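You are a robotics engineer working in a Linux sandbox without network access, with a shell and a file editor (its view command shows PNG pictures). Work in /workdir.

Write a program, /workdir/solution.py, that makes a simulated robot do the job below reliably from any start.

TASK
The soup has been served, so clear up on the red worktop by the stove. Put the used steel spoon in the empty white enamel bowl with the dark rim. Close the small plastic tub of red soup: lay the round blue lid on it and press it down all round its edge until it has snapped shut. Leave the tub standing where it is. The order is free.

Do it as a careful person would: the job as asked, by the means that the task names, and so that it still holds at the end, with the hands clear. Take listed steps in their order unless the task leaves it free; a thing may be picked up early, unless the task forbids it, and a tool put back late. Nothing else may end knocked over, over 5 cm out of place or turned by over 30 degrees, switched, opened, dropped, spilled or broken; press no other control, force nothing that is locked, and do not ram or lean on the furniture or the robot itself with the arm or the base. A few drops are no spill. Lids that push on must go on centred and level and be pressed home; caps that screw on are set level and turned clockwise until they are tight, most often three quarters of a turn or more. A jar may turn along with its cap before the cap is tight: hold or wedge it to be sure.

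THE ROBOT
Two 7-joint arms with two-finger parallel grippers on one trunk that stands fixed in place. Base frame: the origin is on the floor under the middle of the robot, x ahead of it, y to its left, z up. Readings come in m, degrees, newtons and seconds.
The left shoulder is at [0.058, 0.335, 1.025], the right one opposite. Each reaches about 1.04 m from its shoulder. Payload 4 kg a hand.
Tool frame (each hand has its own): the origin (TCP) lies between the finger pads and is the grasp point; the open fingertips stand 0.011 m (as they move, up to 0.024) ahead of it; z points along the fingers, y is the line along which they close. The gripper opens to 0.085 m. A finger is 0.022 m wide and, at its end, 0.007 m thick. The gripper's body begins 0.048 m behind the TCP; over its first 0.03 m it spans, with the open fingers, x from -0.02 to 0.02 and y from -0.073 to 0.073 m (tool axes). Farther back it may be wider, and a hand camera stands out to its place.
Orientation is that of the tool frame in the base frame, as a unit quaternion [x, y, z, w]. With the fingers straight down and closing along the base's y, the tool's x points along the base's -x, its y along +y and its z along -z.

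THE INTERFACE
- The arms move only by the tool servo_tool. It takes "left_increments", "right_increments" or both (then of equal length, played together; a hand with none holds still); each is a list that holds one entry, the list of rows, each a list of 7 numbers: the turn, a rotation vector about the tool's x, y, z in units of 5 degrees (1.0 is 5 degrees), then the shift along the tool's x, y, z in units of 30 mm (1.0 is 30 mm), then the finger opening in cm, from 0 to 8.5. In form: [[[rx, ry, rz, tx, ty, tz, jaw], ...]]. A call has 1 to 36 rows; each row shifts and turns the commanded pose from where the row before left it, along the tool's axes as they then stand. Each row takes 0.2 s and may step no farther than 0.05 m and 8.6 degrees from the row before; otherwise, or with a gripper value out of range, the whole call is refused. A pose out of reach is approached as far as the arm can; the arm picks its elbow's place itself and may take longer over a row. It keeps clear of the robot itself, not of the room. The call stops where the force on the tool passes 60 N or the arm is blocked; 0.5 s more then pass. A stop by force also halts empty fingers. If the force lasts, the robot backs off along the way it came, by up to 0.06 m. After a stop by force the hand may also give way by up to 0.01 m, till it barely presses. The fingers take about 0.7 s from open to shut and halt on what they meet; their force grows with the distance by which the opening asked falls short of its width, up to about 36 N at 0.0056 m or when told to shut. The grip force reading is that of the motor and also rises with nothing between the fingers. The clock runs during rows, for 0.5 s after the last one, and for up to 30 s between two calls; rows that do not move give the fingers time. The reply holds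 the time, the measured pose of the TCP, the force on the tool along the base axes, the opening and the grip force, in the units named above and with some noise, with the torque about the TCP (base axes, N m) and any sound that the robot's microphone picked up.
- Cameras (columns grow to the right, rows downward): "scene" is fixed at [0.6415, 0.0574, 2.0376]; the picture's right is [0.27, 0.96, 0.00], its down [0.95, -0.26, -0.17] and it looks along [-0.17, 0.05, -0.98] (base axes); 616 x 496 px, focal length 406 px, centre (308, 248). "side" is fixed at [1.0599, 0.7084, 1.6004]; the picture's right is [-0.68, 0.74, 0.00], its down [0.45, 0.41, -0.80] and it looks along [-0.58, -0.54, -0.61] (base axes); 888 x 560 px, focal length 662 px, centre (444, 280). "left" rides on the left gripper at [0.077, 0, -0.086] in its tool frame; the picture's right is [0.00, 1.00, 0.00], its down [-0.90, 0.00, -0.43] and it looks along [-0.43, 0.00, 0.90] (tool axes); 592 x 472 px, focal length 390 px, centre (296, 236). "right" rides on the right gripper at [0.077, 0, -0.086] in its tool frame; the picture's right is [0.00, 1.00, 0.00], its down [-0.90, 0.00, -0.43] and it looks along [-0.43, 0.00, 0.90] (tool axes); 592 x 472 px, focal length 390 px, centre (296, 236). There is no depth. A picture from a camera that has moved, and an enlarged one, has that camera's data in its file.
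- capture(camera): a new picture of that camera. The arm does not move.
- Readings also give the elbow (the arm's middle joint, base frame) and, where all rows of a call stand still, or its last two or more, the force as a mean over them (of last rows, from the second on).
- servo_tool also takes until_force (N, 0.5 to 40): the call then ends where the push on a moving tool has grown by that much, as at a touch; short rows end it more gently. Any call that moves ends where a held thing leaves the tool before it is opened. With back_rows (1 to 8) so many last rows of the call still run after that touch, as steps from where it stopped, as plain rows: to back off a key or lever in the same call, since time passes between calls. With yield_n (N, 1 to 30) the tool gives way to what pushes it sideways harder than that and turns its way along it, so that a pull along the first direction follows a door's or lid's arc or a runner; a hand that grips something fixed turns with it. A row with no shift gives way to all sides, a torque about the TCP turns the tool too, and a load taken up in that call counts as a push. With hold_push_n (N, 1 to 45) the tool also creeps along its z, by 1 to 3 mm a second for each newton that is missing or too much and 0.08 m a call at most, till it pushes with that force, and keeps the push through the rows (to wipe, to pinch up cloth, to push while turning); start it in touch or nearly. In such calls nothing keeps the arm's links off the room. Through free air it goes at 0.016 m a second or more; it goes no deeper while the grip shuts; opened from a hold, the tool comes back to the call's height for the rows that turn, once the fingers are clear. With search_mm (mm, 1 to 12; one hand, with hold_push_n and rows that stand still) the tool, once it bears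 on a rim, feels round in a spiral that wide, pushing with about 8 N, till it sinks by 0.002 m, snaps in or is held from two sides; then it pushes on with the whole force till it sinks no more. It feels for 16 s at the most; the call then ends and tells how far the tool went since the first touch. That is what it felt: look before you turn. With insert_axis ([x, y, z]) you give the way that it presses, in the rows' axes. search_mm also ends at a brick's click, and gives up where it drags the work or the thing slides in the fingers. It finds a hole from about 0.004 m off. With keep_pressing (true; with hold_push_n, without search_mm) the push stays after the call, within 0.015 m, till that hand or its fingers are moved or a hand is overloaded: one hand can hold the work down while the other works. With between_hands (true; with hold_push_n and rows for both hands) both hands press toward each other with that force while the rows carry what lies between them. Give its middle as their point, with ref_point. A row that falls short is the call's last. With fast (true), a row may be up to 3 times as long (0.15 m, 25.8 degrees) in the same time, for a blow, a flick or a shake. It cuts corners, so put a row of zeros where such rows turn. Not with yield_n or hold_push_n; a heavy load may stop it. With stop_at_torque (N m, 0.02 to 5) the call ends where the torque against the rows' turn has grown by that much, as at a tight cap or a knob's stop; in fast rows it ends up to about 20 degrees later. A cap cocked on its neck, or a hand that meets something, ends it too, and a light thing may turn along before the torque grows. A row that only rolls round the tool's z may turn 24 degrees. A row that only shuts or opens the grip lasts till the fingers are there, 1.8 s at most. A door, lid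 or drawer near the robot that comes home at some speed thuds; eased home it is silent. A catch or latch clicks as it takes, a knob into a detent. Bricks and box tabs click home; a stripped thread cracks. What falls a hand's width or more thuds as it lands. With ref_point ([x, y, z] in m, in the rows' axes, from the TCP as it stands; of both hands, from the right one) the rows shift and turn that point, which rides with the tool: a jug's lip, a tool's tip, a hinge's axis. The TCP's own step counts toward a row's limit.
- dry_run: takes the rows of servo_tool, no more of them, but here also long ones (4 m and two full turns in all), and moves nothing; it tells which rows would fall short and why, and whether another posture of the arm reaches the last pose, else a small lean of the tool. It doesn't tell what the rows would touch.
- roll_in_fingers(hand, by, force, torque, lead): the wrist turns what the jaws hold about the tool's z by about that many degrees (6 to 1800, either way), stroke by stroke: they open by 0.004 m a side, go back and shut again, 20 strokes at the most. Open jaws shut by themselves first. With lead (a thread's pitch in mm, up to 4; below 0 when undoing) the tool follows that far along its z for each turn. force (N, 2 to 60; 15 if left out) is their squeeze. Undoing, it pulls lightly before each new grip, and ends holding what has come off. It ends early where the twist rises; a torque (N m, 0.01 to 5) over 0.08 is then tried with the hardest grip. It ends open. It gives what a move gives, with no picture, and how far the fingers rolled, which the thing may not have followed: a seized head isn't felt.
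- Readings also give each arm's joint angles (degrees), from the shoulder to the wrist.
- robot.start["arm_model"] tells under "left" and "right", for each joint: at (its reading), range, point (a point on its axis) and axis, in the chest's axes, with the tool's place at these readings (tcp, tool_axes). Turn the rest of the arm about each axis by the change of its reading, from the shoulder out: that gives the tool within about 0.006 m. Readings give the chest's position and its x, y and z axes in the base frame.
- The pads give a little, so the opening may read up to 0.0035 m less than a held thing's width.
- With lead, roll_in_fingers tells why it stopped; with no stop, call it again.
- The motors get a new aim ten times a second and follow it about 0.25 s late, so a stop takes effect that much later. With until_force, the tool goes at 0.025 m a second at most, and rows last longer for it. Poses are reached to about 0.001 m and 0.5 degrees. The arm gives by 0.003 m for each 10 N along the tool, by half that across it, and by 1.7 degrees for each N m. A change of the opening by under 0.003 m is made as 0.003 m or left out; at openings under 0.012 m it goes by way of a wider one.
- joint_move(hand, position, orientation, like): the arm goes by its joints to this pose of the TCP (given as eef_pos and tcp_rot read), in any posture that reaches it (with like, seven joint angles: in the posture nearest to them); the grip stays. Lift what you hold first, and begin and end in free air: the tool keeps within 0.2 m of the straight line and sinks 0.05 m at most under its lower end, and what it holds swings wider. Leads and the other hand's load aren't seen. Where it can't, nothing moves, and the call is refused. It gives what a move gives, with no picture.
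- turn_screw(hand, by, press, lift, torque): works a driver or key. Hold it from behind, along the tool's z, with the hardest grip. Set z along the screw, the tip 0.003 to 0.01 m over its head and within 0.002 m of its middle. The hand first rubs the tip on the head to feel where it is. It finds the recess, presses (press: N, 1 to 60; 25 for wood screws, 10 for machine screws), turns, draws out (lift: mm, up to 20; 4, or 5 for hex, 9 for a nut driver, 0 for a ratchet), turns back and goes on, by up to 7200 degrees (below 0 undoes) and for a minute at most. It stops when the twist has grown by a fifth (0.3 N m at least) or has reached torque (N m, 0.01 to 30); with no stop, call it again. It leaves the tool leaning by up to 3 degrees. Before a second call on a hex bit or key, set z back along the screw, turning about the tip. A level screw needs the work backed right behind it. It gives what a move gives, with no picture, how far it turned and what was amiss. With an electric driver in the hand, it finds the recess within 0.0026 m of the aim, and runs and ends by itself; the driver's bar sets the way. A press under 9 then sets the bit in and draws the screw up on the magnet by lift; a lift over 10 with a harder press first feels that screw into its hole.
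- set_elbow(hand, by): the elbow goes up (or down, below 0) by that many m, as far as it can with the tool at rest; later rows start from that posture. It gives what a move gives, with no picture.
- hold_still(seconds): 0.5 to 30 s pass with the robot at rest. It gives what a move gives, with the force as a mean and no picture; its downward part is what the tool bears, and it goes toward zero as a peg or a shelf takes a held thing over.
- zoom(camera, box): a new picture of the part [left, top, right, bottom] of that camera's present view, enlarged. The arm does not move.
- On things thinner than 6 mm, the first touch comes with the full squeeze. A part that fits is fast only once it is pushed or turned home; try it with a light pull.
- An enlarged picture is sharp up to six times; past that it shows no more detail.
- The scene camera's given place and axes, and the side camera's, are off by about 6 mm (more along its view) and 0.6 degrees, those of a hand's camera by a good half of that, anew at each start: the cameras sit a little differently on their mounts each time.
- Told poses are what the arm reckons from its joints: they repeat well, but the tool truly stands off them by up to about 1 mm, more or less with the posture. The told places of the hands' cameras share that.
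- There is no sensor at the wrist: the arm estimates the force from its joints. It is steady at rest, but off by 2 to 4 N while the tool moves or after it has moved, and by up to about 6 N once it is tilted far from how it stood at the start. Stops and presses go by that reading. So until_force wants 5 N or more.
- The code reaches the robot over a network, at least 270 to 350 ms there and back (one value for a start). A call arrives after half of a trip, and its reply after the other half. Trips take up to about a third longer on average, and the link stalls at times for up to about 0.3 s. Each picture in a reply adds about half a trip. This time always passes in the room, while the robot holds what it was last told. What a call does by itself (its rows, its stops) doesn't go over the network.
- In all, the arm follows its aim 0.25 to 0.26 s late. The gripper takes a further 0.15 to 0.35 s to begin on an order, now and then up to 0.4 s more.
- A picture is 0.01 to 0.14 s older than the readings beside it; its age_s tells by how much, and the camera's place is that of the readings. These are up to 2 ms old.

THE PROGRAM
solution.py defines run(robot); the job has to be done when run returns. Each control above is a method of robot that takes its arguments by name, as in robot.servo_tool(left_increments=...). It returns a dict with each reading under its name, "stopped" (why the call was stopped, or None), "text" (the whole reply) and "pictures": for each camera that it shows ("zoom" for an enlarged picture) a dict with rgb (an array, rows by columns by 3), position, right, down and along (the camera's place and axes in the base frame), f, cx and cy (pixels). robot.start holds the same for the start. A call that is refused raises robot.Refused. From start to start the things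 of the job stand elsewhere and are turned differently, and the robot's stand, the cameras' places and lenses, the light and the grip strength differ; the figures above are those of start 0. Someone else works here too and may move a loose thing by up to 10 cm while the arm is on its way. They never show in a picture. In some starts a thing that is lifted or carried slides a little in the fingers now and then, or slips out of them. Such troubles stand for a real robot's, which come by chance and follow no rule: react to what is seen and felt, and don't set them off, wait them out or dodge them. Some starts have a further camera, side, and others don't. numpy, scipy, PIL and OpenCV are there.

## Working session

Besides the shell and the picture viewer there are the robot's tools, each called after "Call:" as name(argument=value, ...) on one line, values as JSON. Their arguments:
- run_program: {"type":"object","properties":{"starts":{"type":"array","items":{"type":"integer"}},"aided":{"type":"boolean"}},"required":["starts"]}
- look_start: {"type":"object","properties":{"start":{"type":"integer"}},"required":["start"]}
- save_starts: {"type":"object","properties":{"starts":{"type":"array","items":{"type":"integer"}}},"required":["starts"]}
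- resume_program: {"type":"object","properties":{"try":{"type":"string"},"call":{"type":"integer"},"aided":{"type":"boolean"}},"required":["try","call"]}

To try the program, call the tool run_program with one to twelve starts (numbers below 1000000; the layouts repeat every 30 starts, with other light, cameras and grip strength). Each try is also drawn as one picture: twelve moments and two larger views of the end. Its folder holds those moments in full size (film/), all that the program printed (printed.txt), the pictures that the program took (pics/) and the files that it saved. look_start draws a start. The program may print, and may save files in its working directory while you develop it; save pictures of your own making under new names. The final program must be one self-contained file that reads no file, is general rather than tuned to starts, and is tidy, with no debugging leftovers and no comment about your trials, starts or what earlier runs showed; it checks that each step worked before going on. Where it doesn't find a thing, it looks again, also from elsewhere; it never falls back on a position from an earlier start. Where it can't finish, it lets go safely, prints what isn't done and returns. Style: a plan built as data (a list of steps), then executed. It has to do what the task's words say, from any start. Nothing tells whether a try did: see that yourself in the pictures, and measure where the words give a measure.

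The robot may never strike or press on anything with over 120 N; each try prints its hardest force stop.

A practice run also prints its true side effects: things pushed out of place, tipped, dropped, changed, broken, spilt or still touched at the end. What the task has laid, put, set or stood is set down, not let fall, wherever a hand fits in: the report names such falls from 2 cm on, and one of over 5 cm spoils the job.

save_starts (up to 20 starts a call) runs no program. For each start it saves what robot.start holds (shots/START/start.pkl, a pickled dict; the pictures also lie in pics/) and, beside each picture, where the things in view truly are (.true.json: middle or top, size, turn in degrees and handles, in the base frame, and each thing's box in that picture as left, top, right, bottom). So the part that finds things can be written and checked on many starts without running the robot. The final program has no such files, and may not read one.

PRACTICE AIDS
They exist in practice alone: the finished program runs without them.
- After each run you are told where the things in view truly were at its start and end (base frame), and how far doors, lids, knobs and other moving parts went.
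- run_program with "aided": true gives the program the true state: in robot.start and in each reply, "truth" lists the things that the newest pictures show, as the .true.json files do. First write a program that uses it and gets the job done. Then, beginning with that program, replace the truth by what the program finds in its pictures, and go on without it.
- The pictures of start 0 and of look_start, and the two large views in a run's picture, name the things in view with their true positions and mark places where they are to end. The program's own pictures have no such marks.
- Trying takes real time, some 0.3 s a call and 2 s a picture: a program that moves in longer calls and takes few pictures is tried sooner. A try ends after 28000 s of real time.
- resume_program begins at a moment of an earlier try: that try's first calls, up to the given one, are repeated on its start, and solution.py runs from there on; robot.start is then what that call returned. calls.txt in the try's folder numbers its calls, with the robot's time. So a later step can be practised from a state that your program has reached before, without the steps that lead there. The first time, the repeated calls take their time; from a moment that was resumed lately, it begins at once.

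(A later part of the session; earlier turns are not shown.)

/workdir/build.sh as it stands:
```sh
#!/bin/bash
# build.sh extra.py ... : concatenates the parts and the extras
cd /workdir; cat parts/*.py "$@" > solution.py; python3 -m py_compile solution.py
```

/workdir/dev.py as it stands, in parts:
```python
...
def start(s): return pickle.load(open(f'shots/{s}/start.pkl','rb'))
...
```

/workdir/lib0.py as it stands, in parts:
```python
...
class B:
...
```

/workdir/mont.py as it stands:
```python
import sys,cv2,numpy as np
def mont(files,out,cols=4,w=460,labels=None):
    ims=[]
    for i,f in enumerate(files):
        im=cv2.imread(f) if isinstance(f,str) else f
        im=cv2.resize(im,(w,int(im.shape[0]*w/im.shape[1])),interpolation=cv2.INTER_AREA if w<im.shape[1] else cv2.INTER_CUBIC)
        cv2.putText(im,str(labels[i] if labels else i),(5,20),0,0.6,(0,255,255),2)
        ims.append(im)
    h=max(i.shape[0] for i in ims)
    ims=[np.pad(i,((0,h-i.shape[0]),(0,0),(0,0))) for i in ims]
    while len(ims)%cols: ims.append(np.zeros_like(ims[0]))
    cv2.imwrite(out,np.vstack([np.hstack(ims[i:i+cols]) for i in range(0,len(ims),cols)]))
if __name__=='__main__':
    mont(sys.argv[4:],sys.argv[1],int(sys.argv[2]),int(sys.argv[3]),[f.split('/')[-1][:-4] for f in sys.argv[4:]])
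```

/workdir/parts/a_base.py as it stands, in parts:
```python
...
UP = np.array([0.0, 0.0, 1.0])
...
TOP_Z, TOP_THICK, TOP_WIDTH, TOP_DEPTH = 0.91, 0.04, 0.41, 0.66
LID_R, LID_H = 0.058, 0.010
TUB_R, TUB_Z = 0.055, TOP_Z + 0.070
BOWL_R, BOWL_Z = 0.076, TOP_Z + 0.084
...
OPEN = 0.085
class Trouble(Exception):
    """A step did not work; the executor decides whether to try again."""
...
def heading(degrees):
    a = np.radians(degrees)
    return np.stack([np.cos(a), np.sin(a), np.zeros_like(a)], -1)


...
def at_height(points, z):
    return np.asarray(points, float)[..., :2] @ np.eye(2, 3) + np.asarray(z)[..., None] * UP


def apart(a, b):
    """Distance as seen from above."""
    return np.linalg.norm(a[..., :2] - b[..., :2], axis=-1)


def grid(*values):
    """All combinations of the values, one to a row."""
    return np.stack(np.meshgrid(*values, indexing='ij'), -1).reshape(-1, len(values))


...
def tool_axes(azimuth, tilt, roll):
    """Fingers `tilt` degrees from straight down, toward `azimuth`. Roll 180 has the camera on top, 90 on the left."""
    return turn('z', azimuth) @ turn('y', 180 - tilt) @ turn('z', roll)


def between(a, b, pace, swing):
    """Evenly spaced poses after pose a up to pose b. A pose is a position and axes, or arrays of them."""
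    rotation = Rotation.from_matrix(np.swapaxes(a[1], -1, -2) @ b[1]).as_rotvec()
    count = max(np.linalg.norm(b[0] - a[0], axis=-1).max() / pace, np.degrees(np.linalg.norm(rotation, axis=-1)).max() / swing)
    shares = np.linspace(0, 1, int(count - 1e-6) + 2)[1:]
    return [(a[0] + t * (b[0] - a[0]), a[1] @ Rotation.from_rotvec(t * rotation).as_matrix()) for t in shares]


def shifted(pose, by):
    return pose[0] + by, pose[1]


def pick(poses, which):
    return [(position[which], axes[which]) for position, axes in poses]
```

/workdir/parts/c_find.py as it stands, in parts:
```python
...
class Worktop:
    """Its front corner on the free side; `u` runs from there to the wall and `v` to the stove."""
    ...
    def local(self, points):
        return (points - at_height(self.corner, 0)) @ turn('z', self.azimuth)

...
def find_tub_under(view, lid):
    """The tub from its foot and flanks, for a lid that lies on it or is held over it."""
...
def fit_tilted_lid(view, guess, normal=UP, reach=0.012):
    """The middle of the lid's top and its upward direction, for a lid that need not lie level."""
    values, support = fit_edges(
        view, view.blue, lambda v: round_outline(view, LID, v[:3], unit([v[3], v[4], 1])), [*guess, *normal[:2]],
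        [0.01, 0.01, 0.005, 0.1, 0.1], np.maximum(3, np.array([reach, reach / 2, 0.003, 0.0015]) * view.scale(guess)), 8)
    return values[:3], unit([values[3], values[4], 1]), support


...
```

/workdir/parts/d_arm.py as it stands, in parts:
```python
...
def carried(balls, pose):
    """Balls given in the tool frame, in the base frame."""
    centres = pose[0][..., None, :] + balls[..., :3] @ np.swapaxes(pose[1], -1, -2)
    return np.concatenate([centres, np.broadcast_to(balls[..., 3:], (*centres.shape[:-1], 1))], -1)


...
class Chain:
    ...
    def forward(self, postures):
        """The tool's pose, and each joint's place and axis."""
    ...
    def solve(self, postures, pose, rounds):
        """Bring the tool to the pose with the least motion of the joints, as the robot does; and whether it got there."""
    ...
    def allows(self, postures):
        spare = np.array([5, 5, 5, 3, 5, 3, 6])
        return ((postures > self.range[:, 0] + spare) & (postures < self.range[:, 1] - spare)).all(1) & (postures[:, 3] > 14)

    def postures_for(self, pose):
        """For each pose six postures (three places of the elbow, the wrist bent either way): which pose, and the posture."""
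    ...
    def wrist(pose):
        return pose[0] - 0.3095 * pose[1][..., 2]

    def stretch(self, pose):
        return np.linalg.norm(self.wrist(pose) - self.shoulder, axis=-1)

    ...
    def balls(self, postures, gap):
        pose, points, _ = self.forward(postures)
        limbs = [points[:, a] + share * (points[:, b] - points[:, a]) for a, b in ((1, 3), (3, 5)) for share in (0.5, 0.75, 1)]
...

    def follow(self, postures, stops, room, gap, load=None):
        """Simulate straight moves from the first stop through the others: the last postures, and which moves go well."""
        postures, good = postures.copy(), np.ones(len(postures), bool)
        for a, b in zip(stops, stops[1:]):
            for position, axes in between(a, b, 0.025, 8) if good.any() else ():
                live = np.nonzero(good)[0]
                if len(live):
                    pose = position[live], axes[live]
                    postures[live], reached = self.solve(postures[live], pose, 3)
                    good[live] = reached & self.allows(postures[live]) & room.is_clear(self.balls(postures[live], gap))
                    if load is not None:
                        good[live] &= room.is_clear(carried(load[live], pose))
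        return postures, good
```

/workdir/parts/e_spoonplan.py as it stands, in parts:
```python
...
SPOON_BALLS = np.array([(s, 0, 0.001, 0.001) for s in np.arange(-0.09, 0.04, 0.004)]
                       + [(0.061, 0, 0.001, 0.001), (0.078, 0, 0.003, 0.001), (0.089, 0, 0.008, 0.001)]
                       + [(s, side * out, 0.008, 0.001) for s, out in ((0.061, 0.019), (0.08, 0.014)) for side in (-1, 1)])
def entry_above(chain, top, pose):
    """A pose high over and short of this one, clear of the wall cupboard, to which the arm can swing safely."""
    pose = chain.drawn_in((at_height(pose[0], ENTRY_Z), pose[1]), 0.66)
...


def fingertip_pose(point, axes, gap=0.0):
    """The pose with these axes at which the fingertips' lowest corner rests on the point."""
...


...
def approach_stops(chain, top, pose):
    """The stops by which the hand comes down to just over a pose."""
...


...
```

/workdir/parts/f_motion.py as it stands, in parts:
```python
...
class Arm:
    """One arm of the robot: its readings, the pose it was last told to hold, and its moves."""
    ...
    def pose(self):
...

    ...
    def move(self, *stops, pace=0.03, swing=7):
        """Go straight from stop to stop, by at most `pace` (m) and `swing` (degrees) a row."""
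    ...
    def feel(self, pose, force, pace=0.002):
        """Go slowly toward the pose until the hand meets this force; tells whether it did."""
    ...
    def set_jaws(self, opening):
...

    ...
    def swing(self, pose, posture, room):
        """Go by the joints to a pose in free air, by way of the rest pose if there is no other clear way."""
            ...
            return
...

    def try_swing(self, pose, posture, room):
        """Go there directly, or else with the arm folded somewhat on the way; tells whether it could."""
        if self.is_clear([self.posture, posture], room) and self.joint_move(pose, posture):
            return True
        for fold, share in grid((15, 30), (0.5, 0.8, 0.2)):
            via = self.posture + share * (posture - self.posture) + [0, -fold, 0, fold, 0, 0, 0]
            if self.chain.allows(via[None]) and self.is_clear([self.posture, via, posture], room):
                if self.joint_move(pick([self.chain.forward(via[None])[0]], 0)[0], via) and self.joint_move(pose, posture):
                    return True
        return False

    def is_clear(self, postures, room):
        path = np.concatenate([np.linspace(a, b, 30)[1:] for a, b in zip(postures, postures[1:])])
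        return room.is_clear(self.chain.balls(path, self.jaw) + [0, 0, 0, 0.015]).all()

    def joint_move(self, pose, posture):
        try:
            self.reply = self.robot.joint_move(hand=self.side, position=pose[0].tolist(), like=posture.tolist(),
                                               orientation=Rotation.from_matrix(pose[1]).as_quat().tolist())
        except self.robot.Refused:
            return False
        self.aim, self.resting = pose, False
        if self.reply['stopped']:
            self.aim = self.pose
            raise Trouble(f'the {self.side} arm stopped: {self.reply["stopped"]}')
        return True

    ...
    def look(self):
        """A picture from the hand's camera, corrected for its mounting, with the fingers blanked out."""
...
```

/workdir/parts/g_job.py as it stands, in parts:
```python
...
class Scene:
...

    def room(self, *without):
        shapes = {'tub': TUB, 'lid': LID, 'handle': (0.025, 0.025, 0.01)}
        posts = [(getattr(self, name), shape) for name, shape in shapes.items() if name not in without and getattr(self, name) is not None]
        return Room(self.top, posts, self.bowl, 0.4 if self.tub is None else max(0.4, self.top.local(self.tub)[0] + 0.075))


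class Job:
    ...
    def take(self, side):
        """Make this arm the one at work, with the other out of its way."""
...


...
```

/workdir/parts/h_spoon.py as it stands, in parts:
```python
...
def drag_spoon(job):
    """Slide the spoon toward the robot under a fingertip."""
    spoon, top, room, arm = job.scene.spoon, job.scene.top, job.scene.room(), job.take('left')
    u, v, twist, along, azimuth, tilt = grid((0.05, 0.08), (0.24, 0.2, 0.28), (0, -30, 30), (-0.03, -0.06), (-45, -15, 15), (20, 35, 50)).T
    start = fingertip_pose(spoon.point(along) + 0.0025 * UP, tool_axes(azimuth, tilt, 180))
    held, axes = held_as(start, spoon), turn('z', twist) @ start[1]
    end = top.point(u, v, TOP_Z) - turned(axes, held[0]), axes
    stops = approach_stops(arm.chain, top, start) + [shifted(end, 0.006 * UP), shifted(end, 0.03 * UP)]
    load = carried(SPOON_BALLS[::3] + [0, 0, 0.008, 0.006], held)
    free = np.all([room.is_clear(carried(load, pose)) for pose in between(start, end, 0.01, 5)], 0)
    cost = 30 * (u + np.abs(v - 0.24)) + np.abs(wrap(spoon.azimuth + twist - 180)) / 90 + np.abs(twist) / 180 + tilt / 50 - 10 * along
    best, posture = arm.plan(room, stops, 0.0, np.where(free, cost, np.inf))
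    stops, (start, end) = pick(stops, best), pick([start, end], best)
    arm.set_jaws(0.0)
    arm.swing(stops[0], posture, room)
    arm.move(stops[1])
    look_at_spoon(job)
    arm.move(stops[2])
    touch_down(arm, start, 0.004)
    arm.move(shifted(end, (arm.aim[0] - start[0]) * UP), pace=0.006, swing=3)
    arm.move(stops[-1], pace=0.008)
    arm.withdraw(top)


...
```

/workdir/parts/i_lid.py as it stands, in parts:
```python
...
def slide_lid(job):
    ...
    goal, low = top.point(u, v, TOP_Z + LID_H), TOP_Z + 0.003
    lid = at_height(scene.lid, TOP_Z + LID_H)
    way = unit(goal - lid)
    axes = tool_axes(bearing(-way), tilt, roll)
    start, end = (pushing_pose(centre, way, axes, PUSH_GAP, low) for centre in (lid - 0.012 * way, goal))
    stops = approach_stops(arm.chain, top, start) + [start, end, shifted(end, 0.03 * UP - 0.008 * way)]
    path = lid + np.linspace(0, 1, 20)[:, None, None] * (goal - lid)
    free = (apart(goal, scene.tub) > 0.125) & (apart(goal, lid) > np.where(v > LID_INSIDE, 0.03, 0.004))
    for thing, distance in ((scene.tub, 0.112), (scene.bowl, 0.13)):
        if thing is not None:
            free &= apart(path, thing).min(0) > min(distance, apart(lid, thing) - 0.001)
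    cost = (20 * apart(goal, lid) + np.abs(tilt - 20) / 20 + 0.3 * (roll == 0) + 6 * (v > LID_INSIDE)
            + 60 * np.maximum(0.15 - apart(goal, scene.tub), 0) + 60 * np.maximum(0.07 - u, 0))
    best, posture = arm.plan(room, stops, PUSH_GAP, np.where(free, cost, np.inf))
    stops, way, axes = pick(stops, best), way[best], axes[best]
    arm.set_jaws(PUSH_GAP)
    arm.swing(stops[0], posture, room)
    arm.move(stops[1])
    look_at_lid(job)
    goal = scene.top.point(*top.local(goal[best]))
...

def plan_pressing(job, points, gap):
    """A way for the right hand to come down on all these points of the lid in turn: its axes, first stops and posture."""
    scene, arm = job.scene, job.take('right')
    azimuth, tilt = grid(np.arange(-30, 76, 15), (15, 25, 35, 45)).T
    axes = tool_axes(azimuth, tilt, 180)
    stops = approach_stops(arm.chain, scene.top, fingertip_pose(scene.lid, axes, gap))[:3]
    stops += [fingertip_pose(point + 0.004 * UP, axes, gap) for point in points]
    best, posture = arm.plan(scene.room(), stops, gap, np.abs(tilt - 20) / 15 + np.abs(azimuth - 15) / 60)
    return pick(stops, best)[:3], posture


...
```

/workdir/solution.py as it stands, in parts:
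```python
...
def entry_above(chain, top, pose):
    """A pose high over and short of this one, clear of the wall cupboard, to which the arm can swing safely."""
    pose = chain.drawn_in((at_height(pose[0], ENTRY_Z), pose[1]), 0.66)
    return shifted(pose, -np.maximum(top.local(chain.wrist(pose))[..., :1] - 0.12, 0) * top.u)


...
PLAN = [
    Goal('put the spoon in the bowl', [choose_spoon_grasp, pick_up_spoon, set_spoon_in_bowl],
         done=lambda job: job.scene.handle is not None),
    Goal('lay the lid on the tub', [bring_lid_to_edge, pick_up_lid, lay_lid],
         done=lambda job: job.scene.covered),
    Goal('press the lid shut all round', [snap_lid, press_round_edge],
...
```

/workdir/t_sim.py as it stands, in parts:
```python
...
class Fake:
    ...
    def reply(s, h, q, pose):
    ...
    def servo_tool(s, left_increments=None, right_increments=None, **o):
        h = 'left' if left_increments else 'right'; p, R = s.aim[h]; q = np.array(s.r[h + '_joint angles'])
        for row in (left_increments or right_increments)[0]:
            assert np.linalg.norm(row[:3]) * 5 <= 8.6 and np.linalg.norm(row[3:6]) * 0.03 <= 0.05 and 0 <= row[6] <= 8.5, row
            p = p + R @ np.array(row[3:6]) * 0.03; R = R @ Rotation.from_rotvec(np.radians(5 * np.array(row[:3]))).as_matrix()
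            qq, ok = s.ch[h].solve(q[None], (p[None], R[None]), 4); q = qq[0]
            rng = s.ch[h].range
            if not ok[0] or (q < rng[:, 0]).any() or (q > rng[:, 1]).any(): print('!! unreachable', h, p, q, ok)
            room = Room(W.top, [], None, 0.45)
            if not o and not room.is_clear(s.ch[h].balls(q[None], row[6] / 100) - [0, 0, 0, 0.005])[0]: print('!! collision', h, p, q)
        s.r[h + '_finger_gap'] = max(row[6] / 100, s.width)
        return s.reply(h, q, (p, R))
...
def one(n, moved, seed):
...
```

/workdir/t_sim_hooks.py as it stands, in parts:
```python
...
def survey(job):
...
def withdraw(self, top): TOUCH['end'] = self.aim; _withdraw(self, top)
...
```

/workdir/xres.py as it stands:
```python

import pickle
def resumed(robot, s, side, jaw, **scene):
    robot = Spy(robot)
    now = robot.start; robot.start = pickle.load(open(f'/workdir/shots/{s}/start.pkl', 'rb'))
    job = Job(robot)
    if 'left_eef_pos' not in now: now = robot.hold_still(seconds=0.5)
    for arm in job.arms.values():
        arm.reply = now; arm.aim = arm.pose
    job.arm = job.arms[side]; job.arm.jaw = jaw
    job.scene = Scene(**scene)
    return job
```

```bash
cd /workdir; export OMP_NUM_THREADS=1 OPENBLAS_NUM_THREADS=1; python3 - <<'E'
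p='parts/e_spoonplan.py'; s=open(p).read()
s=s.replace("""    return shifted(pose, -np.maximum(top.local(chain.wrist(pose))[..., :1] - 0.12, 0) * top.u)""",
"""    foremost = np.maximum(top.local(chain.wrist(pose)), top.local(pose[0]))[..., :1]
    return shifted(pose, -np.maximum(foremost - 0.1, 0) * top.u)""")
open(p,'w').write(s)
p='t_sim.py'; s=open(p).read()
s=s.replace("if p[2] > 0.95 and not room","if not o and not room")
open(p,'w').write(s)
E
(python3 t_sim.py lid none 0 $(seq 0 14) > tmp/a.txt 2>&1 & python3 t_sim.py lid none 0 $(seq 15 29) > tmp/b.txt 2>&1; wait); cat tmp/a.txt tmp/b.txt | grep -v "NOT DONE"
```

```text
0 none 0 4s jm 11 slide(0.08 0.02) 
   spoon None None lid [0.085 0.055] tub [0.275 0.103] bowl [0.214 0.283]
   !! collision right [ 0.807 -0.139  1.018] [ 17.516  56.147 -10.334  27.401  23.869  76.917 -38.145]
   !! collision right [ 0.807 -0.139  1.013] [ 17.418  55.99  -10.319  28.741  23.929  75.814 -38.559]
   !! collision right [ 0.807 -0.139  1.018] [ 17.515  56.147 -10.335  27.401  23.869  76.917 -38.145]
   !! collision right [ 0.763 -0.183  1.018] [ 12.834  44.387 -10.92   51.439  23.702  65.055 -40.669]
   !! collision right [ 0.763 -0.183  1.013] [ 12.813  44.483 -10.85   52.247  23.809  64.197 -40.981]
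1 none 0 4s jm 11 slide(0.16 0.02) 
   spoon None None lid [0.161 0.09 ] tub [0.367 0.116] bowl [0.352 0.328]
   !! collision right [ 0.808 -0.207  0.984] [-21.748  52.728 -42.786  64.577   1.929  37.334  46.565]
   !! collision right [ 0.808 -0.207  0.989] [-21.669  52.382 -42.78   64.11    1.871  38.016  46.341]
   !! collision right [ 0.808 -0.207  0.994] [-21.586  52.045 -42.772  63.628   1.816  38.706  46.118]
   !! collision right [ 0.808 -0.207  1.   ] [-21.498  51.715 -42.762  63.13    1.764  39.404  45.894]
   !! collision right [ 0.808 -0.207  1.005] [-21.405  51.394 -42.749  62.616   1.715  40.109  45.671]
2 none 0 4s jm 11 slide(0.16 0.02) 
   spoon None None lid [0.158 0.086] tub [0.391 0.05 ] bowl [0.308 0.266]
   !! collision right [ 0.781 -0.328  0.985] [-16.124  40.156 -21.365  73.149   5.321  35.013  15.171]
   !! collision right [ 0.781 -0.328  0.99 ] [-16.119  39.87  -21.421  72.617   5.257  35.815  15.146]
   !! collision right [ 0.781 -0.328  0.996] [-16.11   39.592 -21.474  72.071   5.194  36.623  15.12 ]
3 none 0 4s jm 11 slide(0.15 0.02) 
4 none 0 6s jm 13 slide(0.13 0.02) 
   spoon None None lid [0.132 0.086] tub [0.291 0.053] bowl [0.297 0.289]
   That did not work: the right arm cannot reach there.
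5 none 0 4s jm 11 slide(0.17 0.02) 
6 none 0 4s jm 11 slide(0.12 0.02) 
   spoon None None lid [0.128 0.088] tub [0.313 0.084] bowl [0.296 0.275]
   !! collision right [ 0.8   -0.212  1.06 ] [ 12.41   41.806  -8.354  53.284  28.073  57.228 -41.673]
7 none 0 4s jm 11 slide(0.13 0.02) 
8 none 0 5s jm 12 slide(0.15 0.02) 
9 none 0 4s jm 11 slide(0.14 0.02) 
   spoon None None lid [0.147 0.088] tub [0.278 0.098] bowl [0.29  0.292]
   !! collision right [ 0.762 -0.18   1.021] [ 13.285  44.328 -10.642  50.911  23.487  65.632 -40.679]
   !! collision right [ 0.773 -0.18   1.018] [ 13.251  46.227 -10.62   47.748  23.4    66.715 -39.835]
   !! collision right [ 0.773 -0.18   1.007] [ 13.196  46.383 -10.491  49.426  23.596  64.974 -40.46 ]
   !! collision right [ 0.773 -0.18   1.013] [ 13.221  46.298 -10.558  48.601  23.497  65.839 -40.149]
   !! collision right [ 0.773 -0.18   1.018] [ 13.251  46.227 -10.621  47.748  23.401  66.715 -39.835]
10 none 0 4s jm 11 slide(0.17 0.02) 
11 none 0 5s jm 11 slide(0.12 0.02) 
12 none 0 4s jm 11 slide(0.17 0.02) 
   spoon None None lid [0.179 0.089] tub [0.312 0.085] bowl [0.329 0.324]
   !! collision right [ 0.753 -0.237  1.06 ] [ 10.436  33.805  -8.077  67.843  28.417  50.773 -43.69 ]
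13 none 0 4s jm 11 slide(0.08 0.02) 
   spoon None None lid [0.082 0.05 ] tub [0.272 0.049] bowl [0.265 0.312]
   !! collision right [ 0.739 -0.21   1.018] [ 10.361  39.401 -10.542  60.783  22.836  60.367 -40.221]
   !! collision right [ 0.739 -0.21   1.018] [ 10.36   39.402 -10.545  60.783  22.839  60.368 -40.222]
   !! collision right [ 0.705 -0.25   1.018] [  6.235  33.296 -10.682  71.799  21.815  54.842 -38.516]
   !! collision right [ 0.716 -0.246  1.018] [  6.701  34.837 -10.618  69.08   21.841  56.025 -38.325]
   !! collision right [ 0.726 -0.242  1.018] [  7.163  36.414 -10.556  66.251  21.854  57.271 -38.09 ]
14 none 0 4s jm 11 slide(0.08 0.02) 
   spoon None None lid [0.082 0.049] tub [0.233 0.077] bowl [0.266 0.271]
   !! collision right [ 0.716 -0.166  1.021] [  4.139  36.011 -18.263  67.696  14.238  53.086  -7.831]
   !! collision right [ 0.727 -0.166  1.018] [  4.288  37.636 -18.136  65.319  14.349  53.823  -7.371]
   !! collision right [ 0.727 -0.166  1.007] [  4.266  37.993 -17.977  66.699  14.558  52.11   -7.652]
   !! collision right [ 0.727 -0.166  1.013] [  4.274  37.809 -18.06   66.018  14.453  52.963  -7.512]
   !! collision right [ 0.727 -0.166  1.018] [  4.286  37.636 -18.139  65.319  14.351  53.824  -7.373]
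15 none 0 4s jm 11 slide(0.17 0.02) 
   spoon None None lid [0.18  0.089] tub [0.365 0.109] bowl [0.355 0.314]
   !! collision right [ 0.828 -0.276  0.984] [-22.766  49.363 -36.651  68.326   4.083  29.546  33.733]
   !! collision right [ 0.828 -0.276  0.989] [-22.712  49.019 -36.66   67.872   4.017  30.259  33.574]
   !! collision right [ 0.828 -0.276  0.994] [-22.655  48.684 -36.667  67.403   3.954  30.979  33.414]
   !! collision right [ 0.828 -0.276  1.   ] [-22.593  48.356 -36.672  66.918   3.893  31.706  33.255]
16 none 0 4s jm 12 slide(0.15 0.02) 
   spoon None None lid [0.149 0.089] tub [0.344 0.17 ] bowl [0.297 0.322]
   That did not work: the right arm cannot reach there.
17 none 0 6s jm 12 slide(0.13 0.02) 
   spoon None None lid [0.141 0.087] tub [0.291 0.104] bowl [0.293 0.323]
   That did not work: the right arm cannot reach there.
18 none 0 4s jm 12 slide(0.07 0.02) 
   spoon None None lid [0.079 0.05 ] tub [0.254 0.058] bowl [0.238 0.28 ]
   !! collision right [ 0.695 -0.159  1.018] [ 10.307  33.855 -14.98   71.45   21.355  53.534 -30.567]
   !! collision right [ 0.695 -0.159  1.013] [ 10.339  34.05  -14.862  72.123  21.527  52.693 -30.849]
   !! collision right [ 0.695 -0.159  1.018] [ 10.304  33.855 -14.985  71.45   21.359  53.535 -30.57 ]
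   !! collision right [ 0.672 -0.194  1.018] [  6.352  29.439 -15.133  78.995  19.66   49.801 -27.819]
   !! collision right [ 0.682 -0.19   1.018] [  6.864  30.914 -15.01   76.508  19.802  50.834 -27.729]
19 none 0 5s jm 11 slide(0.15 0.02) 
   spoon None None lid [0.199 0.09 ] tub [0.386 0.077] bowl [0.309 0.324]
   !! collision right [ 0.832 -0.24   1.013] [ -6.503  52.876 -10.337  40.208 -18.591  63.675  51.812]
   !! collision right [ 0.832 -0.24   0.953] [ -7.389  54.54  -11.462  48.045 -19.433  54.947  55.687]
   !! collision right [ 0.832 -0.24   0.958] [ -7.32   54.34  -11.364  47.512 -19.363  55.618  55.373]
   !! collision right [ 0.832 -0.24   0.963] [ -7.251  54.15  -11.267  46.959 -19.293  56.298  55.058]
   !! collision right [ 0.832 -0.24   0.968] [ -7.18   53.97  -11.17   46.386 -19.223  56.987  54.741]
20 none 0 4s jm 12 slide(0.08 0.02) 
   spoon None None lid [0.083 0.053] tub [0.26  0.096] bowl [0.249 0.338]
   !! collision right [ 0.713 -0.133  1.021] [ 13.133  37.404 -14.755  64.486  22.102  57.226 -31.621]
   !! collision right [ 0.724 -0.133  1.018] [ 13.052  39.021 -14.712  62.083  22.084  57.901 -30.91 ]
   !! collision right [ 0.724 -0.133  1.007] [ 13.057  39.338 -14.51   63.503  22.358  56.222 -31.455]
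   !! collision right [ 0.724 -0.133  1.013] [ 13.051  39.175 -14.615  62.802  22.22   57.058 -31.183]
   !! collision right [ 0.724 -0.133  1.018] [ 13.051  39.021 -14.715  62.083  22.086  57.902 -30.912]
21 none 0 4s jm 11 slide(0.13 0.02) 
   spoon None None lid [0.138 0.087] tub [0.281 0.151] bowl [0.289 0.322]
   !! collision right [ 0.8   -0.14   1.021] [ 17.336  54.359 -10.472  30.625  24.     75.678 -38.908]
   !! collision right [ 0.811 -0.14   1.018] [ 17.484  57.192 -10.403  25.14   23.869  77.987 -37.473]
   !! collision right [ 0.811 -0.14   1.007] [ 17.275  56.828 -10.377  27.934  23.986  75.724 -38.326]
   !! collision right [ 0.811 -0.14   1.013] [ 17.374  56.989 -10.393  26.585  23.926  76.832 -37.909]
   !! collision right [ 0.811 -0.14   1.018] [ 17.483  57.192 -10.403  25.139  23.869  77.987 -37.473]
22 none 0 4s jm 11 slide(0.17 0.02) 
23 none 0 4s jm 11 slide(0.17 0.02) 
24 none 0 4s jm 11 slide(0.12 0.02) 
25 none 0 4s jm 11 slide(0.15 0.02) 
   spoon None None lid [0.194 0.089] tub [0.366 0.115] bowl [0.342 0.322]
   !! collision right [ 0.836 -0.271  0.984] [-21.924  50.383 -37.025  66.357   5.803  30.373  32.262]
   !! collision right [ 0.836 -0.271  0.989] [-21.869  50.05  -37.045  65.896   5.735  31.085  32.118]
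   !! collision right [ 0.836 -0.271  0.994] [-21.809  49.725 -37.062  65.42    5.669  31.805  31.974]
   !! collision right [ 0.836 -0.271  1.   ] [-21.746  49.408 -37.077  64.928   5.606  32.532  31.83 ]
   !! collision right [ 0.836 -0.271  1.005] [-21.678  49.099 -37.089  64.42    5.545  33.265  31.687]
26 none 0 4s jm 11 slide(0.11 0.02) 
   spoon None None lid [0.114 0.089] tub [0.324 0.155] bowl [0.263 0.324]
   !! collision right [ 0.826 -0.205  1.024] [ 12.798  47.219  -8.181  49.434  28.897  55.771 -42.313]
   !! collision right [ 0.822 -0.203  1.03 ] [ 12.949  46.45   -8.227  49.831  28.865  56.2   -42.38 ]
   !! collision right [ 0.818 -0.202  1.036] [ 13.102  45.694  -8.276  50.194  28.83   56.648 -42.438]
   !! collision right [ 0.814 -0.201  1.042] [ 13.257  44.95   -8.327  50.524  28.792  57.116 -42.487]
   !! collision right [ 0.814 -0.201  1.06 ] [ 13.248  44.757  -8.728  47.645  28.303  59.963 -41.088]
27 none 0 4s jm 11 slide(0.15 0.02) 
28 none 0 4s jm 11 slide(0.08 0.02) 
   spoon None None lid [0.083 0.056] tub [0.24  0.068] bowl [0.233 0.291]
   !! collision right [ 0.704 -0.176  1.024] [  2.855  33.97  -18.489  70.731  13.559  52.056  -7.116]
   !! collision right [ 0.715 -0.176  1.021] [  3.018  35.568 -18.344  68.469  13.698  52.716  -6.711]
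   !! collision right [ 0.726 -0.176  1.018] [  3.19   37.189 -18.206  66.11   13.822  53.443  -6.285]
   !! collision right [ 0.726 -0.176  0.996] [  3.175  37.959 -17.87   68.788  14.25   50.037  -6.822]
   !! collision right [ 0.726 -0.176  1.002] [  3.17   37.751 -17.962  68.143  14.139  50.88   -6.686]
29 none 0 4s jm 11 slide(0.15 0.02) 
   spoon None None lid [0.194 0.087] tub [0.323 0.162] bowl [0.344 0.322]
   !! unreachable right [ 0.882 -0.128  1.017] [ 20.949  71.741  -7.99   -2.482  27.799  81.256 -33.376] [False]
   !! unreachable right [ 0.882 -0.128  1.015] [ 20.826  71.125  -8.064  -0.527  27.951  80.121 -33.983] [ True]
   !! unreachable right [ 0.882 -0.128  1.012] [ 20.812  71.221  -8.107  -0.26   28.015  79.88  -34.13 ] [ True]
   !! unreachable right [ 0.882 -0.128  1.009] [ 20.815  71.43   -8.122  -0.26   28.044  79.775 -34.204] [ True]
   !! unreachable right [ 0.882 -0.128  1.006] [ 20.816  71.635  -8.111  -0.25   28.047  79.663 -34.282] [ True]
```

```bash
cd /workdir; export OMP_NUM_THREADS=1 OPENBLAS_NUM_THREADS=1; cat > t_why.py <<'E'
import sys, collections
src=open('t_sim.py').read().split("if __name__")[0]; exec(src)
_plan=Arm.plan; seen=set()
def plan(self, room, stops, gap, costs):
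    try: return _plan(self, room, stops, gap, costs)
    except Trouble:
        key=(len(stops),len(costs),round(float(stops[-1][0].sum()),3))
        if key in seen: raise
        seen.add(key)
        ch=self.chain; C=collections.Counter(); fin=np.isfinite(costs)
        st=np.array([ch.stretch(s) for s in stops]); ok=fin&(st<0.722).all(0)
        print('PLANFAIL stops',len(stops),'cands',len(costs),'free',fin.sum(),'stretch ok',ok.sum(),'min stretch',st.min(1).round(2),file=sys.stderr)
        idx=np.nonzero(ok)[0]
        if len(idx):
            which,q=ch.postures_for(pick(stops,idx)[0]); S=pick(stops,idx[which]); live=np.ones(len(q),bool); print(' postures',len(q),'of cands',len(set(which)),file=sys.stderr)
            for k,(a,b) in enumerate(zip(S,S[1:])):
                for pose in between(a,b,0.025,8):
                    q,re=ch.solve(q,pose,3); B=ch.balls(q,gap); cl=room.is_clear(B); al=ch.allows(q)
                    for i in np.nonzero(live&~(re&cl&al))[0]:
                        if not re[i]: why='reach'
                        elif not al[i]: why='limit%d'%np.argmax(np.maximum(ch.range[:,0]-q[i],q[i]-ch.range[:,1]))
                        else:
                            j=[j for j in range(B.shape[1]) if not room.is_clear(B[i,j:j+1])][0]; why='ball%d@%s'%(j,room.top.local(B[i,j,:3]).round(1))
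                        C[k,why]+=1
                    live&=re&cl&al
            print(' ',C.most_common(12),file=sys.stderr)
        raise
Arm.plan=plan
ONLY, moved, seed = sys.argv[1], sys.argv[2], int(sys.argv[3])
if ONLY == 'spoon': del PLAN[1:]
if ONLY == 'lay': del PLAN[2:]; ONLY='lid'
for n in map(int, sys.argv[4:]): one(n, moved, seed)
E
python3 t_why.py lay none 0 4 16 17 2>&1 | grep -v "NOT DONE"; python3 -c "
import dev; print(dev.start(0)['arm_model']['right']['range'])"
```

```text
PLANFAIL stops 12 cands 588 free 546 stretch ok 546 min stretch [0.17 0.1  0.16 0.18 0.17 0.16 0.15 0.15 0.21 0.23 0.22 0.2 ]
 postures 0 of cands 0
Traceback (most recent call last):
  File "/workdir/t_why.py", line 5, in plan
    try: return _plan(self, room, stops, gap, costs)
                ~~~~~^^^^^^^^^^^^^^^^^^^^^^^^^^^^^^^
  File "<string>", line 835, in plan
Trouble: the right arm cannot reach there

During handling of the above exception, another exception occurred:

Traceback (most recent call last):
  File "/workdir/t_why.py", line 32, in <module>
    for n in map(int, sys.argv[4:]): one(n, moved, seed)
                                     ~~~^^^^^^^^^^^^^^^^
  File "<string>", line 60, in one
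  File "<string>", line 1306, in run
  File "<string>", line 1151, in bring_lid_to_edge
  File "<string>", line 1141, in plan_lid
  File "/workdir/t_why.py", line 17, in plan
    for pose in between(a,b,0.025,8):
                ~~~~~~~^^^^^^^^^^^^^
  File "<string>", line 79, in between
ValueError: zero-size array to reduction operation maximum which has no identity
[[-175.0, 175.0], [-126.0, 126.0], [-175.0, 175.0], [2.0, 145.0], [-175.0, 175.0], [-117.0, 117.0], [-175.0, 175.0]]
```

```bash
cd /workdir; export OMP_NUM_THREADS=1 OPENBLAS_NUM_THREADS=1; python3 - <<'E'
p='parts/e_spoonplan.py'; s=open(p).read()
s=s.replace("""    return shifted(pose, -np.maximum(foremost - 0.1, 0) * top.u)""",
"""    upright = pose[1][..., 2, 2:] < -0.3
    return shifted(pose, -np.maximum(foremost - 0.1, 0) * upright * top.u)""")
open(p,'w').write(s)
p='parts/i_lid.py'; s=open(p).read()
a=s.index("def plan_pressing"); 
s=s[:a]+'''def edge_points(lid):
    """Where to press round the lid's edge: just inside the tub's foot, so that the tub cannot tip."""
    return lid + 0.044 * heading(np.arange(0, 360, 45))


def plan_pressing(job):
    """A way for the right hand to come down on the lid, across it and all round its edge: its first stops and posture."""
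    scene, arm = job.scene, job.take('right')
    lid = at_height(scene.tub, TUB_Z + 0.005)
    azimuth, tilt = grid(np.arange(-45, 76, 15), (15, 25, 35, 45, 55)).T
    axes = tool_axes(azimuth, tilt, 180)
    stops = approach_stops(arm.chain, scene.top, fingertip_pose(lid, axes, OPEN))
    stops += [fingertip_pose(point + z * UP, axes) for point in edge_points(lid) for z in (0.015, -0.005)]
    best, posture = arm.plan(scene.room('lid', 'tub'), stops, 0.0, np.abs(tilt - 25) / 15 + np.abs(azimuth - 15) / 60)
    return pick(stops, best)[:3], posture


def snap_lid(job):
    scene = job.scene
    stops, posture = plan_pressing(job)
    arm = job.arm
    arm.set_jaws(OPEN)
    arm.swing(stops[0], posture, scene.room())
    for stop in stops[:2]:
        arm.move(stop)
        view = arm.look()
        lid, normal, support = fit_tilted_lid(view, scene.lid)
        print('SEAT', lid, normal, support, find_tub_under(view, lid))
    scene.lid = at_height(lid, TUB_Z + 0.005)
    press = fingertip_pose(scene.lid, stops[0][1], OPEN)
    arm.move(shifted(press, 0.015 * UP))
    arm.feel(shifted(press, -0.05 * UP), 32)
    arm.move(shifted(press, 0.02 * UP), pace=0.005)
    if 'snap' not in arm.heard:
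        raise Trouble('the lid did not snap shut')


def press_round_edge(job):
    scene, arm = job.scene, job.arm
    axes = arm.aim[1]
    arm.move(fingertip_pose(scene.lid + 0.02 * UP, axes))
    arm.set_jaws(0.0)
    for point in edge_points(scene.lid):
        press = fingertip_pose(point, axes)
        arm.move(shifted(press, 0.008 * UP), pace=0.015)
        arm.feel(shifted(press, -0.03 * UP), 12, pace=0.003)
        arm.move(shifted(press, 0.008 * UP), pace=0.006)
    job.shut = True
    arm.withdraw(scene.top)
'''
open(p,'w').write(s)
p='t_sim.py'; s=open(p).read()
s=s.replace("        for row in (left_increments or right_increments)[0]:\n","        for row in (left_increments or right_increments)[0]:\n            if o.get('until_force', 0) >= 12 and (p + 0.02 * R[:, 2])[2] < 0.98: s.r[h + '_finger_gap'] = row[6] / 100; return dict(s.reply(h, q, (p, R)), stopped='as much as was asked')\n")
s=s.replace("if not o and not room","if p[2] > 0.95 and not room")
open(p,'w').write(s)
p='t_why.py'; s=open(p).read()
s=s.replace("for k,(a,b) in enumerate(zip(S,S[1:])):","for k,(a,b) in enumerate(zip(S,S[1:]) if len(q) else []):")
open(p,'w').write(s)
E
cat > par.sh <<'E'
#!/bin/bash
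export OMP_NUM_THREADS=1 OPENBLAS_NUM_THREADS=1
(python3 t_why.py $1 $2 $3 $(seq 0 2 29) > tmp/a.txt 2>&1 & python3 t_why.py $1 $2 $3 $(seq 1 2 29) > tmp/b.txt 2>&1; wait); cat tmp/a.txt tmp/b.txt | grep -v "NOT DONE" | awk '/!!/{if(++n>1)next} !/!!/{n=0} {print}' | cut -c1-330
E
chmod +x par.sh; ./par.sh lid none 0
```

```text
0 none 0 4s jm 11 slide(0.08 0.02) 
2 none 0 4s jm 12 slide(0.16 0.02) 
4 none 0 4s jm 14 slide(0.13 0.02) 
6 none 0 3s jm 11 slide(0.12 0.02) 
8 none 0 4s jm 13 slide(0.15 0.02) 
10 none 0 4s jm 11 slide(0.17 0.02) 
12 none 0 5s jm 11 slide(0.17 0.02) 
14 none 0 4s jm 11 slide(0.08 0.02) 
16 none 0 4s jm 14 slide(0.15 0.02) 
18 none 0 4s jm 12 slide(0.07 0.02) 
20 none 0 4s jm 11 slide(0.08 0.02) 
22 none 0 4s jm 11 slide(0.17 0.02) 
24 none 0 4s jm 11 slide(0.12 0.02) 
26 none 0 4s jm 11 slide(0.11 0.02) 
28 none 0 4s jm 11 slide(0.08 0.02) 
1 none 0 4s jm 13 slide(0.16 0.02) 
3 none 0 4s jm 11 slide(0.15 0.02) 
5 none 0 4s jm 11 slide(0.17 0.02) 
7 none 0 4s jm 11 slide(0.13 0.02) 
9 none 0 4s jm 11 slide(0.14 0.02) 
11 none 0 4s jm 11 slide(0.12 0.02) 
13 none 0 4s jm 11 slide(0.08 0.02) 
15 none 0 4s jm 11 slide(0.17 0.02) 
17 none 0 4s jm 13 slide(0.13 0.02) 
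19 none 0 4s jm 11 slide(0.15 0.02) 
21 none 0 4s jm 11 slide(0.13 0.02) 
   spoon None None lid [0.138 0.087] tub [0.281 0.151] bowl [0.289 0.322]
   !! collision right [ 0.777 -0.172  1.06 ] [  9.953  37.508 -12.723  61.836  23.714  49.416 -28.211]
23 none 0 4s jm 11 slide(0.17 0.02) 
25 none 0 4s jm 11 slide(0.15 0.02) 
27 none 0 4s jm 12 slide(0.15 0.02) 
29 none 0 3s jm 11 slide(0.15 0.02) 
```

```bash
cd /workdir; ./par.sh lid lid 0; ./par.sh lid tub 0 | grep -v "^[0-9]* tub 0 .*[0-9]) $"
```

```text
0 lid 0 4s jm 11 slide(0.08 0.02) 
2 lid 0 4s jm 12 slide(0.16 0.02) 
4 lid 0 4s jm 14 slide(0.10 0.02) 
6 lid 0 4s jm 11 slide(0.12 0.02) 
8 lid 0 4s jm 13 slide(0.15 0.02) 
10 lid 0 4s jm 11 slide(0.14 0.02) 
12 lid 0 4s jm 11 slide(0.13 0.02) 
14 lid 0 4s jm 11 slide(0.08 0.02) 
16 lid 0 4s jm 14 slide(0.15 0.02) 
18 lid 0 4s jm 12 slide(0.11 0.02) 
20 lid 0 4s jm 11 slide(0.11 0.02) 
22 lid 0 5s jm 11 slide(0.14 0.02) 
24 lid 0 4s jm 11 slide(0.12 0.02) 
26 lid 0 4s jm 11 slide(0.07 0.02) 
28 lid 0 4s jm 11 slide(0.09 0.02) 
1 lid 0 4s jm 13 slide(0.16 0.02) 
3 lid 0 4s jm 11 slide(0.12 0.02) 
5 lid 0 4s jm 11 slide(0.17 0.02) 
7 lid 0 4s jm 11 slide(0.17 0.02) 
9 lid 0 4s jm 11 slide(0.10 0.02) 
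11 lid 0 4s jm 11 slide(0.09 0.02) 
13 lid 0 4s jm 11 slide(0.08 0.02) 
15 lid 0 4s jm 11 slide(0.16 0.02) 
17 lid 0 4s jm 13 slide(0.13 0.02) 
19 lid 0 4s jm 11 slide(0.15 0.02) 
21 lid 0 4s jm 11 slide(0.14 0.02) 
   spoon None None lid [0.143 0.152] tub [0.281 0.151] bowl [0.289 0.322]
   !! collision right [ 0.777 -0.172  1.06 ] [  9.953  37.508 -12.723  61.836  23.714  49.416 -28.211]
23 lid 0 4s jm 11 slide(0.17 0.02) 
25 lid 0 4s jm 11 slide(0.15 0.02) 
27 lid 0 5s jm 11 slide(0.08 0.02) 
29 lid 0 3s jm 11 slide(0.16 0.02) 
   spoon None None lid [0.132 0.088] tub [0.394 0.081] bowl [0.303 0.303]
   !! collision right [ 0.829 -0.315  1.013] [-19.709  43.074 -29.901  71.682  13.727  25.865   9.938]
```

```bash
cd /workdir; ./par.sh spoon none 0;  ./par.sh spoon spoon 0
```

```text
0 none 0 3s jm 6 dragl l slope 43 
2 none 0 1s jm 7 r slope 43 
4 none 0 2s jm 4 l slope 43 
6 none 0 2s jm 6 r slope 36 
8 none 0 8s jm 6 dragl l slope 43 
10 none 0 3s jm 7 r slope 36 
12 none 0 2s jm 4 l slope 43 
14 none 0 4s jm 6 dragl l slope 43 
PLANFAIL stops 6 cands 324 free 0 stretch ok 0 min stretch [0.54 0.48 0.45 0.44 0.32 0.33]
16 none 0 20s jm 8 
   spoon [0.137 0.339] 18 lid [0.149 0.089] tub [0.344 0.17 ] bowl [0.297 0.322]
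   That did not work: the left arm cannot reach there.
18 none 0 3s jm 4 l slope 36 
20 none 0 3s jm 4 l slope 43 
22 none 0 2s jm 6 r slope 36 
24 none 0 3s jm 4 l slope 43 
26 none 0 3s jm 6 dragl l slope 43 
28 none 0 2s jm 4 l slope 43 
1 none 0 3s jm 4 r slope 43 
   spoon [0.036 0.275] -128 lid [0.161 0.09 ] tub [0.367 0.116] bowl [0.352 0.328]
   Cannot go on: the right arm cannot get out of the way.
3 none 0 4s jm 4 l slope 43 
5 none 0 4s jm 6 dragl l slope 43 
7 none 0 4s jm 4 l slope 43 
9 none 0 3s jm 7 r slope 36 
11 none 0 2s jm 6 l slope 43 
13 none 0 4s jm 6 r slope 43 
15 none 0 4s jm 6 dragl l slope 36 
17 none 0 3s jm 4 l slope 36 
19 none 0 1s jm 4 l slope 43 
21 none 0 4s jm 7 r slope 43 
23 none 0 5s jm 6 dragl r slope 43 
   spoon [0.066 0.344] -95 lid [0.18 0.09] tub [0.358 0.081] bowl [0.361 0.344]
   Cannot go on: the right arm cannot get out of the way.
PLANFAIL stops 6 cands 324 free 0 stretch ok 0 min stretch [0.6  0.59 0.57 0.57 0.38 0.39]
25 none 0 8s jm 8 
   spoon [0.197 0.332] 22 lid [0.194 0.089] tub [0.366 0.115] bowl [0.342 0.322]
   That did not work: the left arm cannot reach there.
27 none 0 4s jm 4 l slope 36 
29 none 0 3s jm 6 dragl l slope 43 
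0 spoon 0 5s jm 6 dragl l slope 43 
2 spoon 0 3s jm 7 r slope 36 
4 spoon 0 3s jm 4 l slope 43 
6 spoon 0 3s jm 7 r slope 36 
8 spoon 0 3s jm 4 l slope 36 
10 spoon 0 3s jm 7 r slope 43 
12 spoon 0 2s jm 4 l slope 43 
14 spoon 0 2s jm 7 r slope 36 
16 spoon 0 3s jm 8 r slope 36 
18 spoon 0 4s jm 6 dragl l slope 43 
20 spoon 0 2s jm 4 l slope 36 
22 spoon 0 2s jm 4 r slope 43 
   spoon [0.039 0.252] -142 lid [0.169 0.087] tub [0.354 0.052] bowl [0.318 0.32 ]
   Cannot go on: the right arm cannot get out of the way.
24 spoon 0 3s jm 4 l slope 36 
26 spoon 0 4s jm 6 dragl l slope 43 
28 spoon 0 4s jm 6 dragl l slope 43 
1 spoon 0 2s jm 4 r slope 43 
   spoon [0.066 0.247] -126 lid [0.161 0.09 ] tub [0.367 0.116] bowl [0.352 0.328]
   Cannot go on: the right arm cannot get out of the way.
3 spoon 0 4s jm 4 l slope 43 
5 spoon 0 3s jm 6 dragl l slope 43 
7 spoon 0 4s jm 6 dragl l slope 36 
9 spoon 0 3s jm 7 r slope 36 
11 spoon 0 3s jm 7 r slope 36 
13 spoon 0 3s jm 4 l slope 36 
15 spoon 0 2s jm 4 l slope 43 
17 spoon 0 4s jm 4 l slope 36 
19 spoon 0 2s jm 4 l slope 43 
21 spoon 0 3s jm 7 r slope 43 
23 spoon 0 3s jm 6 dragl r slope 43 
   spoon [0.075 0.263] -114 lid [0.18 0.09] tub [0.358 0.081] bowl [0.361 0.344]
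   Cannot go on: the right arm cannot get out of the way.
25 spoon 0 4s jm 6 dragl l slope 43 
27 spoon 0 2s jm 6 r slope 43 
29 spoon 0 2s jm 6 dragl l slope 43 
```

```bash
cd /workdir; python3 - <<'E'
p='parts/f_motion.py'; s=open(p).read()
a=s.index("    def try_swing(self"); b=s.index("    def joint_move(self")
s=s[:a]+'''    def try_swing(self, pose, posture, room):
        """Go there directly, or else by the shortest clear detour; tells whether it could."""
        start = self.posture
        if self.chain.can_swing(start[None], posture[None], room, self.jaw) and self.joint_move(pose, posture):
            return True
        vias = (start + posture) / 2 + np.random.default_rng(0).normal(size=(300, 7)) * np.linspace(0, 35, 300)[:, None]
        vias = vias[self.chain.allows(vias) & self.chain.can_swing(start + 0 * vias, vias, room, self.jaw)]
        for via in vias[self.chain.can_swing(vias, posture + 0 * vias, room, self.jaw)][:5] if len(vias) else ():
            if self.joint_move(pick([self.chain.forward(via[None])[0]], 0)[0], via):
                return self.joint_move(pose, posture)
        return False

'''+s[b:]
open(p,'w').write(s)
p='parts/d_arm.py'; s=open(p).read()
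a=s.index("    def follow(self")
s=s[:a]+'''    def can_swing(self, first, last, room, gap):
        """Whether even motion of the joints between these postures keeps clear of the room and the hand near its line."""
        share = np.linspace(0, 1, 25)[1:, None, None]
        path = (first + share * (last - first)).reshape(-1, 7)
        balls = self.balls(path, gap).reshape(len(share), len(first), -1, 4)
        balls[..., 3] += 0.025 * np.sqrt(np.sin(np.pi * share).clip(0))
        a, b, tcp = (self.forward(postures)[0][0].reshape(-1, len(first), 3) for postures in (first, last, path))
        near = np.linalg.norm(tcp - a - share * (b - a), axis=-1) < 0.19
        return (room.is_clear(balls) & near & (tcp[..., 2] > np.minimum(a, b)[..., 2] - 0.045)).all(0)

'''+s[a:]
open(p,'w').write(s)
p='parts/h_spoon.py'; s=open(p).read()
s=s.replace("""    load = carried(SPOON_BALLS[::3] + [0, 0, 0.008, 0.006], held)
    free = np.all([room.is_clear(carried(load, pose)) for pose in between(start, end, 0.01, 5)], 0)
""","""    load = carried(SPOON_BALLS[::3], held)
    path = np.array([carried(load, pose) for pose in (start, *between(start, end, 0.01, 5))])
    free = scene.can_slide(path, 0.015, 'spoon').all(-1) & (top.local(path[-1, ..., :3])[..., 1].max(-1) < TOP_WIDTH - 0.02)
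""").replace("""    spoon, top, room, arm = job.scene.spoon, job.scene.top, job.scene.room(), job.take('left')
""","""    scene, arm = job.scene, job.take('left')
    spoon, top, room = scene.spoon, scene.top, scene.room()
""").replace("grid((0.05, 0.08), (0.24, 0.2, 0.28), (0, -30, 30)","grid((0.05, 0.08), (0.24, 0.2, 0.28, 0.32), (0, -30, 30, -60, 60)")
open(p,'w').write(s)
p='parts/g_job.py'; s=open(p).read()
s=s.replace("""    def room(self, *without):""","""    def can_slide(self, path, radius, itself):
        \"\"\"Whether a thing sliding along the path (first axis) keeps off the others, or at least comes no nearer to them.\"\"\"
        free = np.ones(path.shape[1:-1], bool)
        for name, foot_radius in (('lid', LID_R), ('tub', TUB_R), ('bowl', BOWL_R - 0.005)):
            if name != itself and getattr(self, name) is not None:
                distance = apart(path, getattr(self, name))
                free &= distance.min(0) > np.minimum(radius + foot_radius, distance[0] - 0.001)
        return free

    def room(self, *without):""")
open(p,'w').write(s)
p='parts/i_lid.py'; s=open(p).read()
s=s.replace("""    for thing, distance in ((scene.tub, 0.112), (scene.bowl, 0.13)):
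        if thing is not None:
            free &= apart(path, thing).min(0) > min(distance, apart(lid, thing) - 0.001)
""","""    free &= scene.can_slide(path, LID_R, 'lid')
""")
open(p,'w').write(s)
E
./par.sh spoon none 0 | grep -v "slope [0-9]* $";  ./par.sh spoon spoon 0 | grep -v "slope [0-9]* $"; ./par.sh spoon spoon 1 | grep -v "slope [0-9]* $"
```

```text
(no output)
```

```bash
cd /workdir; cat > x5.py <<'E'
SHOW = ('soup tub', 'soup tub lid')
def run(robot):
    job = resumed(robot, 3, 'left', OPEN, top=Worktop(np.array([0.4673, -0.0512, 0.91]), -44.9))
    job.arms['right'].jaw = 0.0
    survey(job)
    try: snap_lid(job)
    except Trouble as t: print(t)
    job.arm.move(shifted(job.arm.aim, 0.05 * UP)); job.arm.look()
E
./build.sh xdev.py xres.py x5.py
```

```text
(no output)
```

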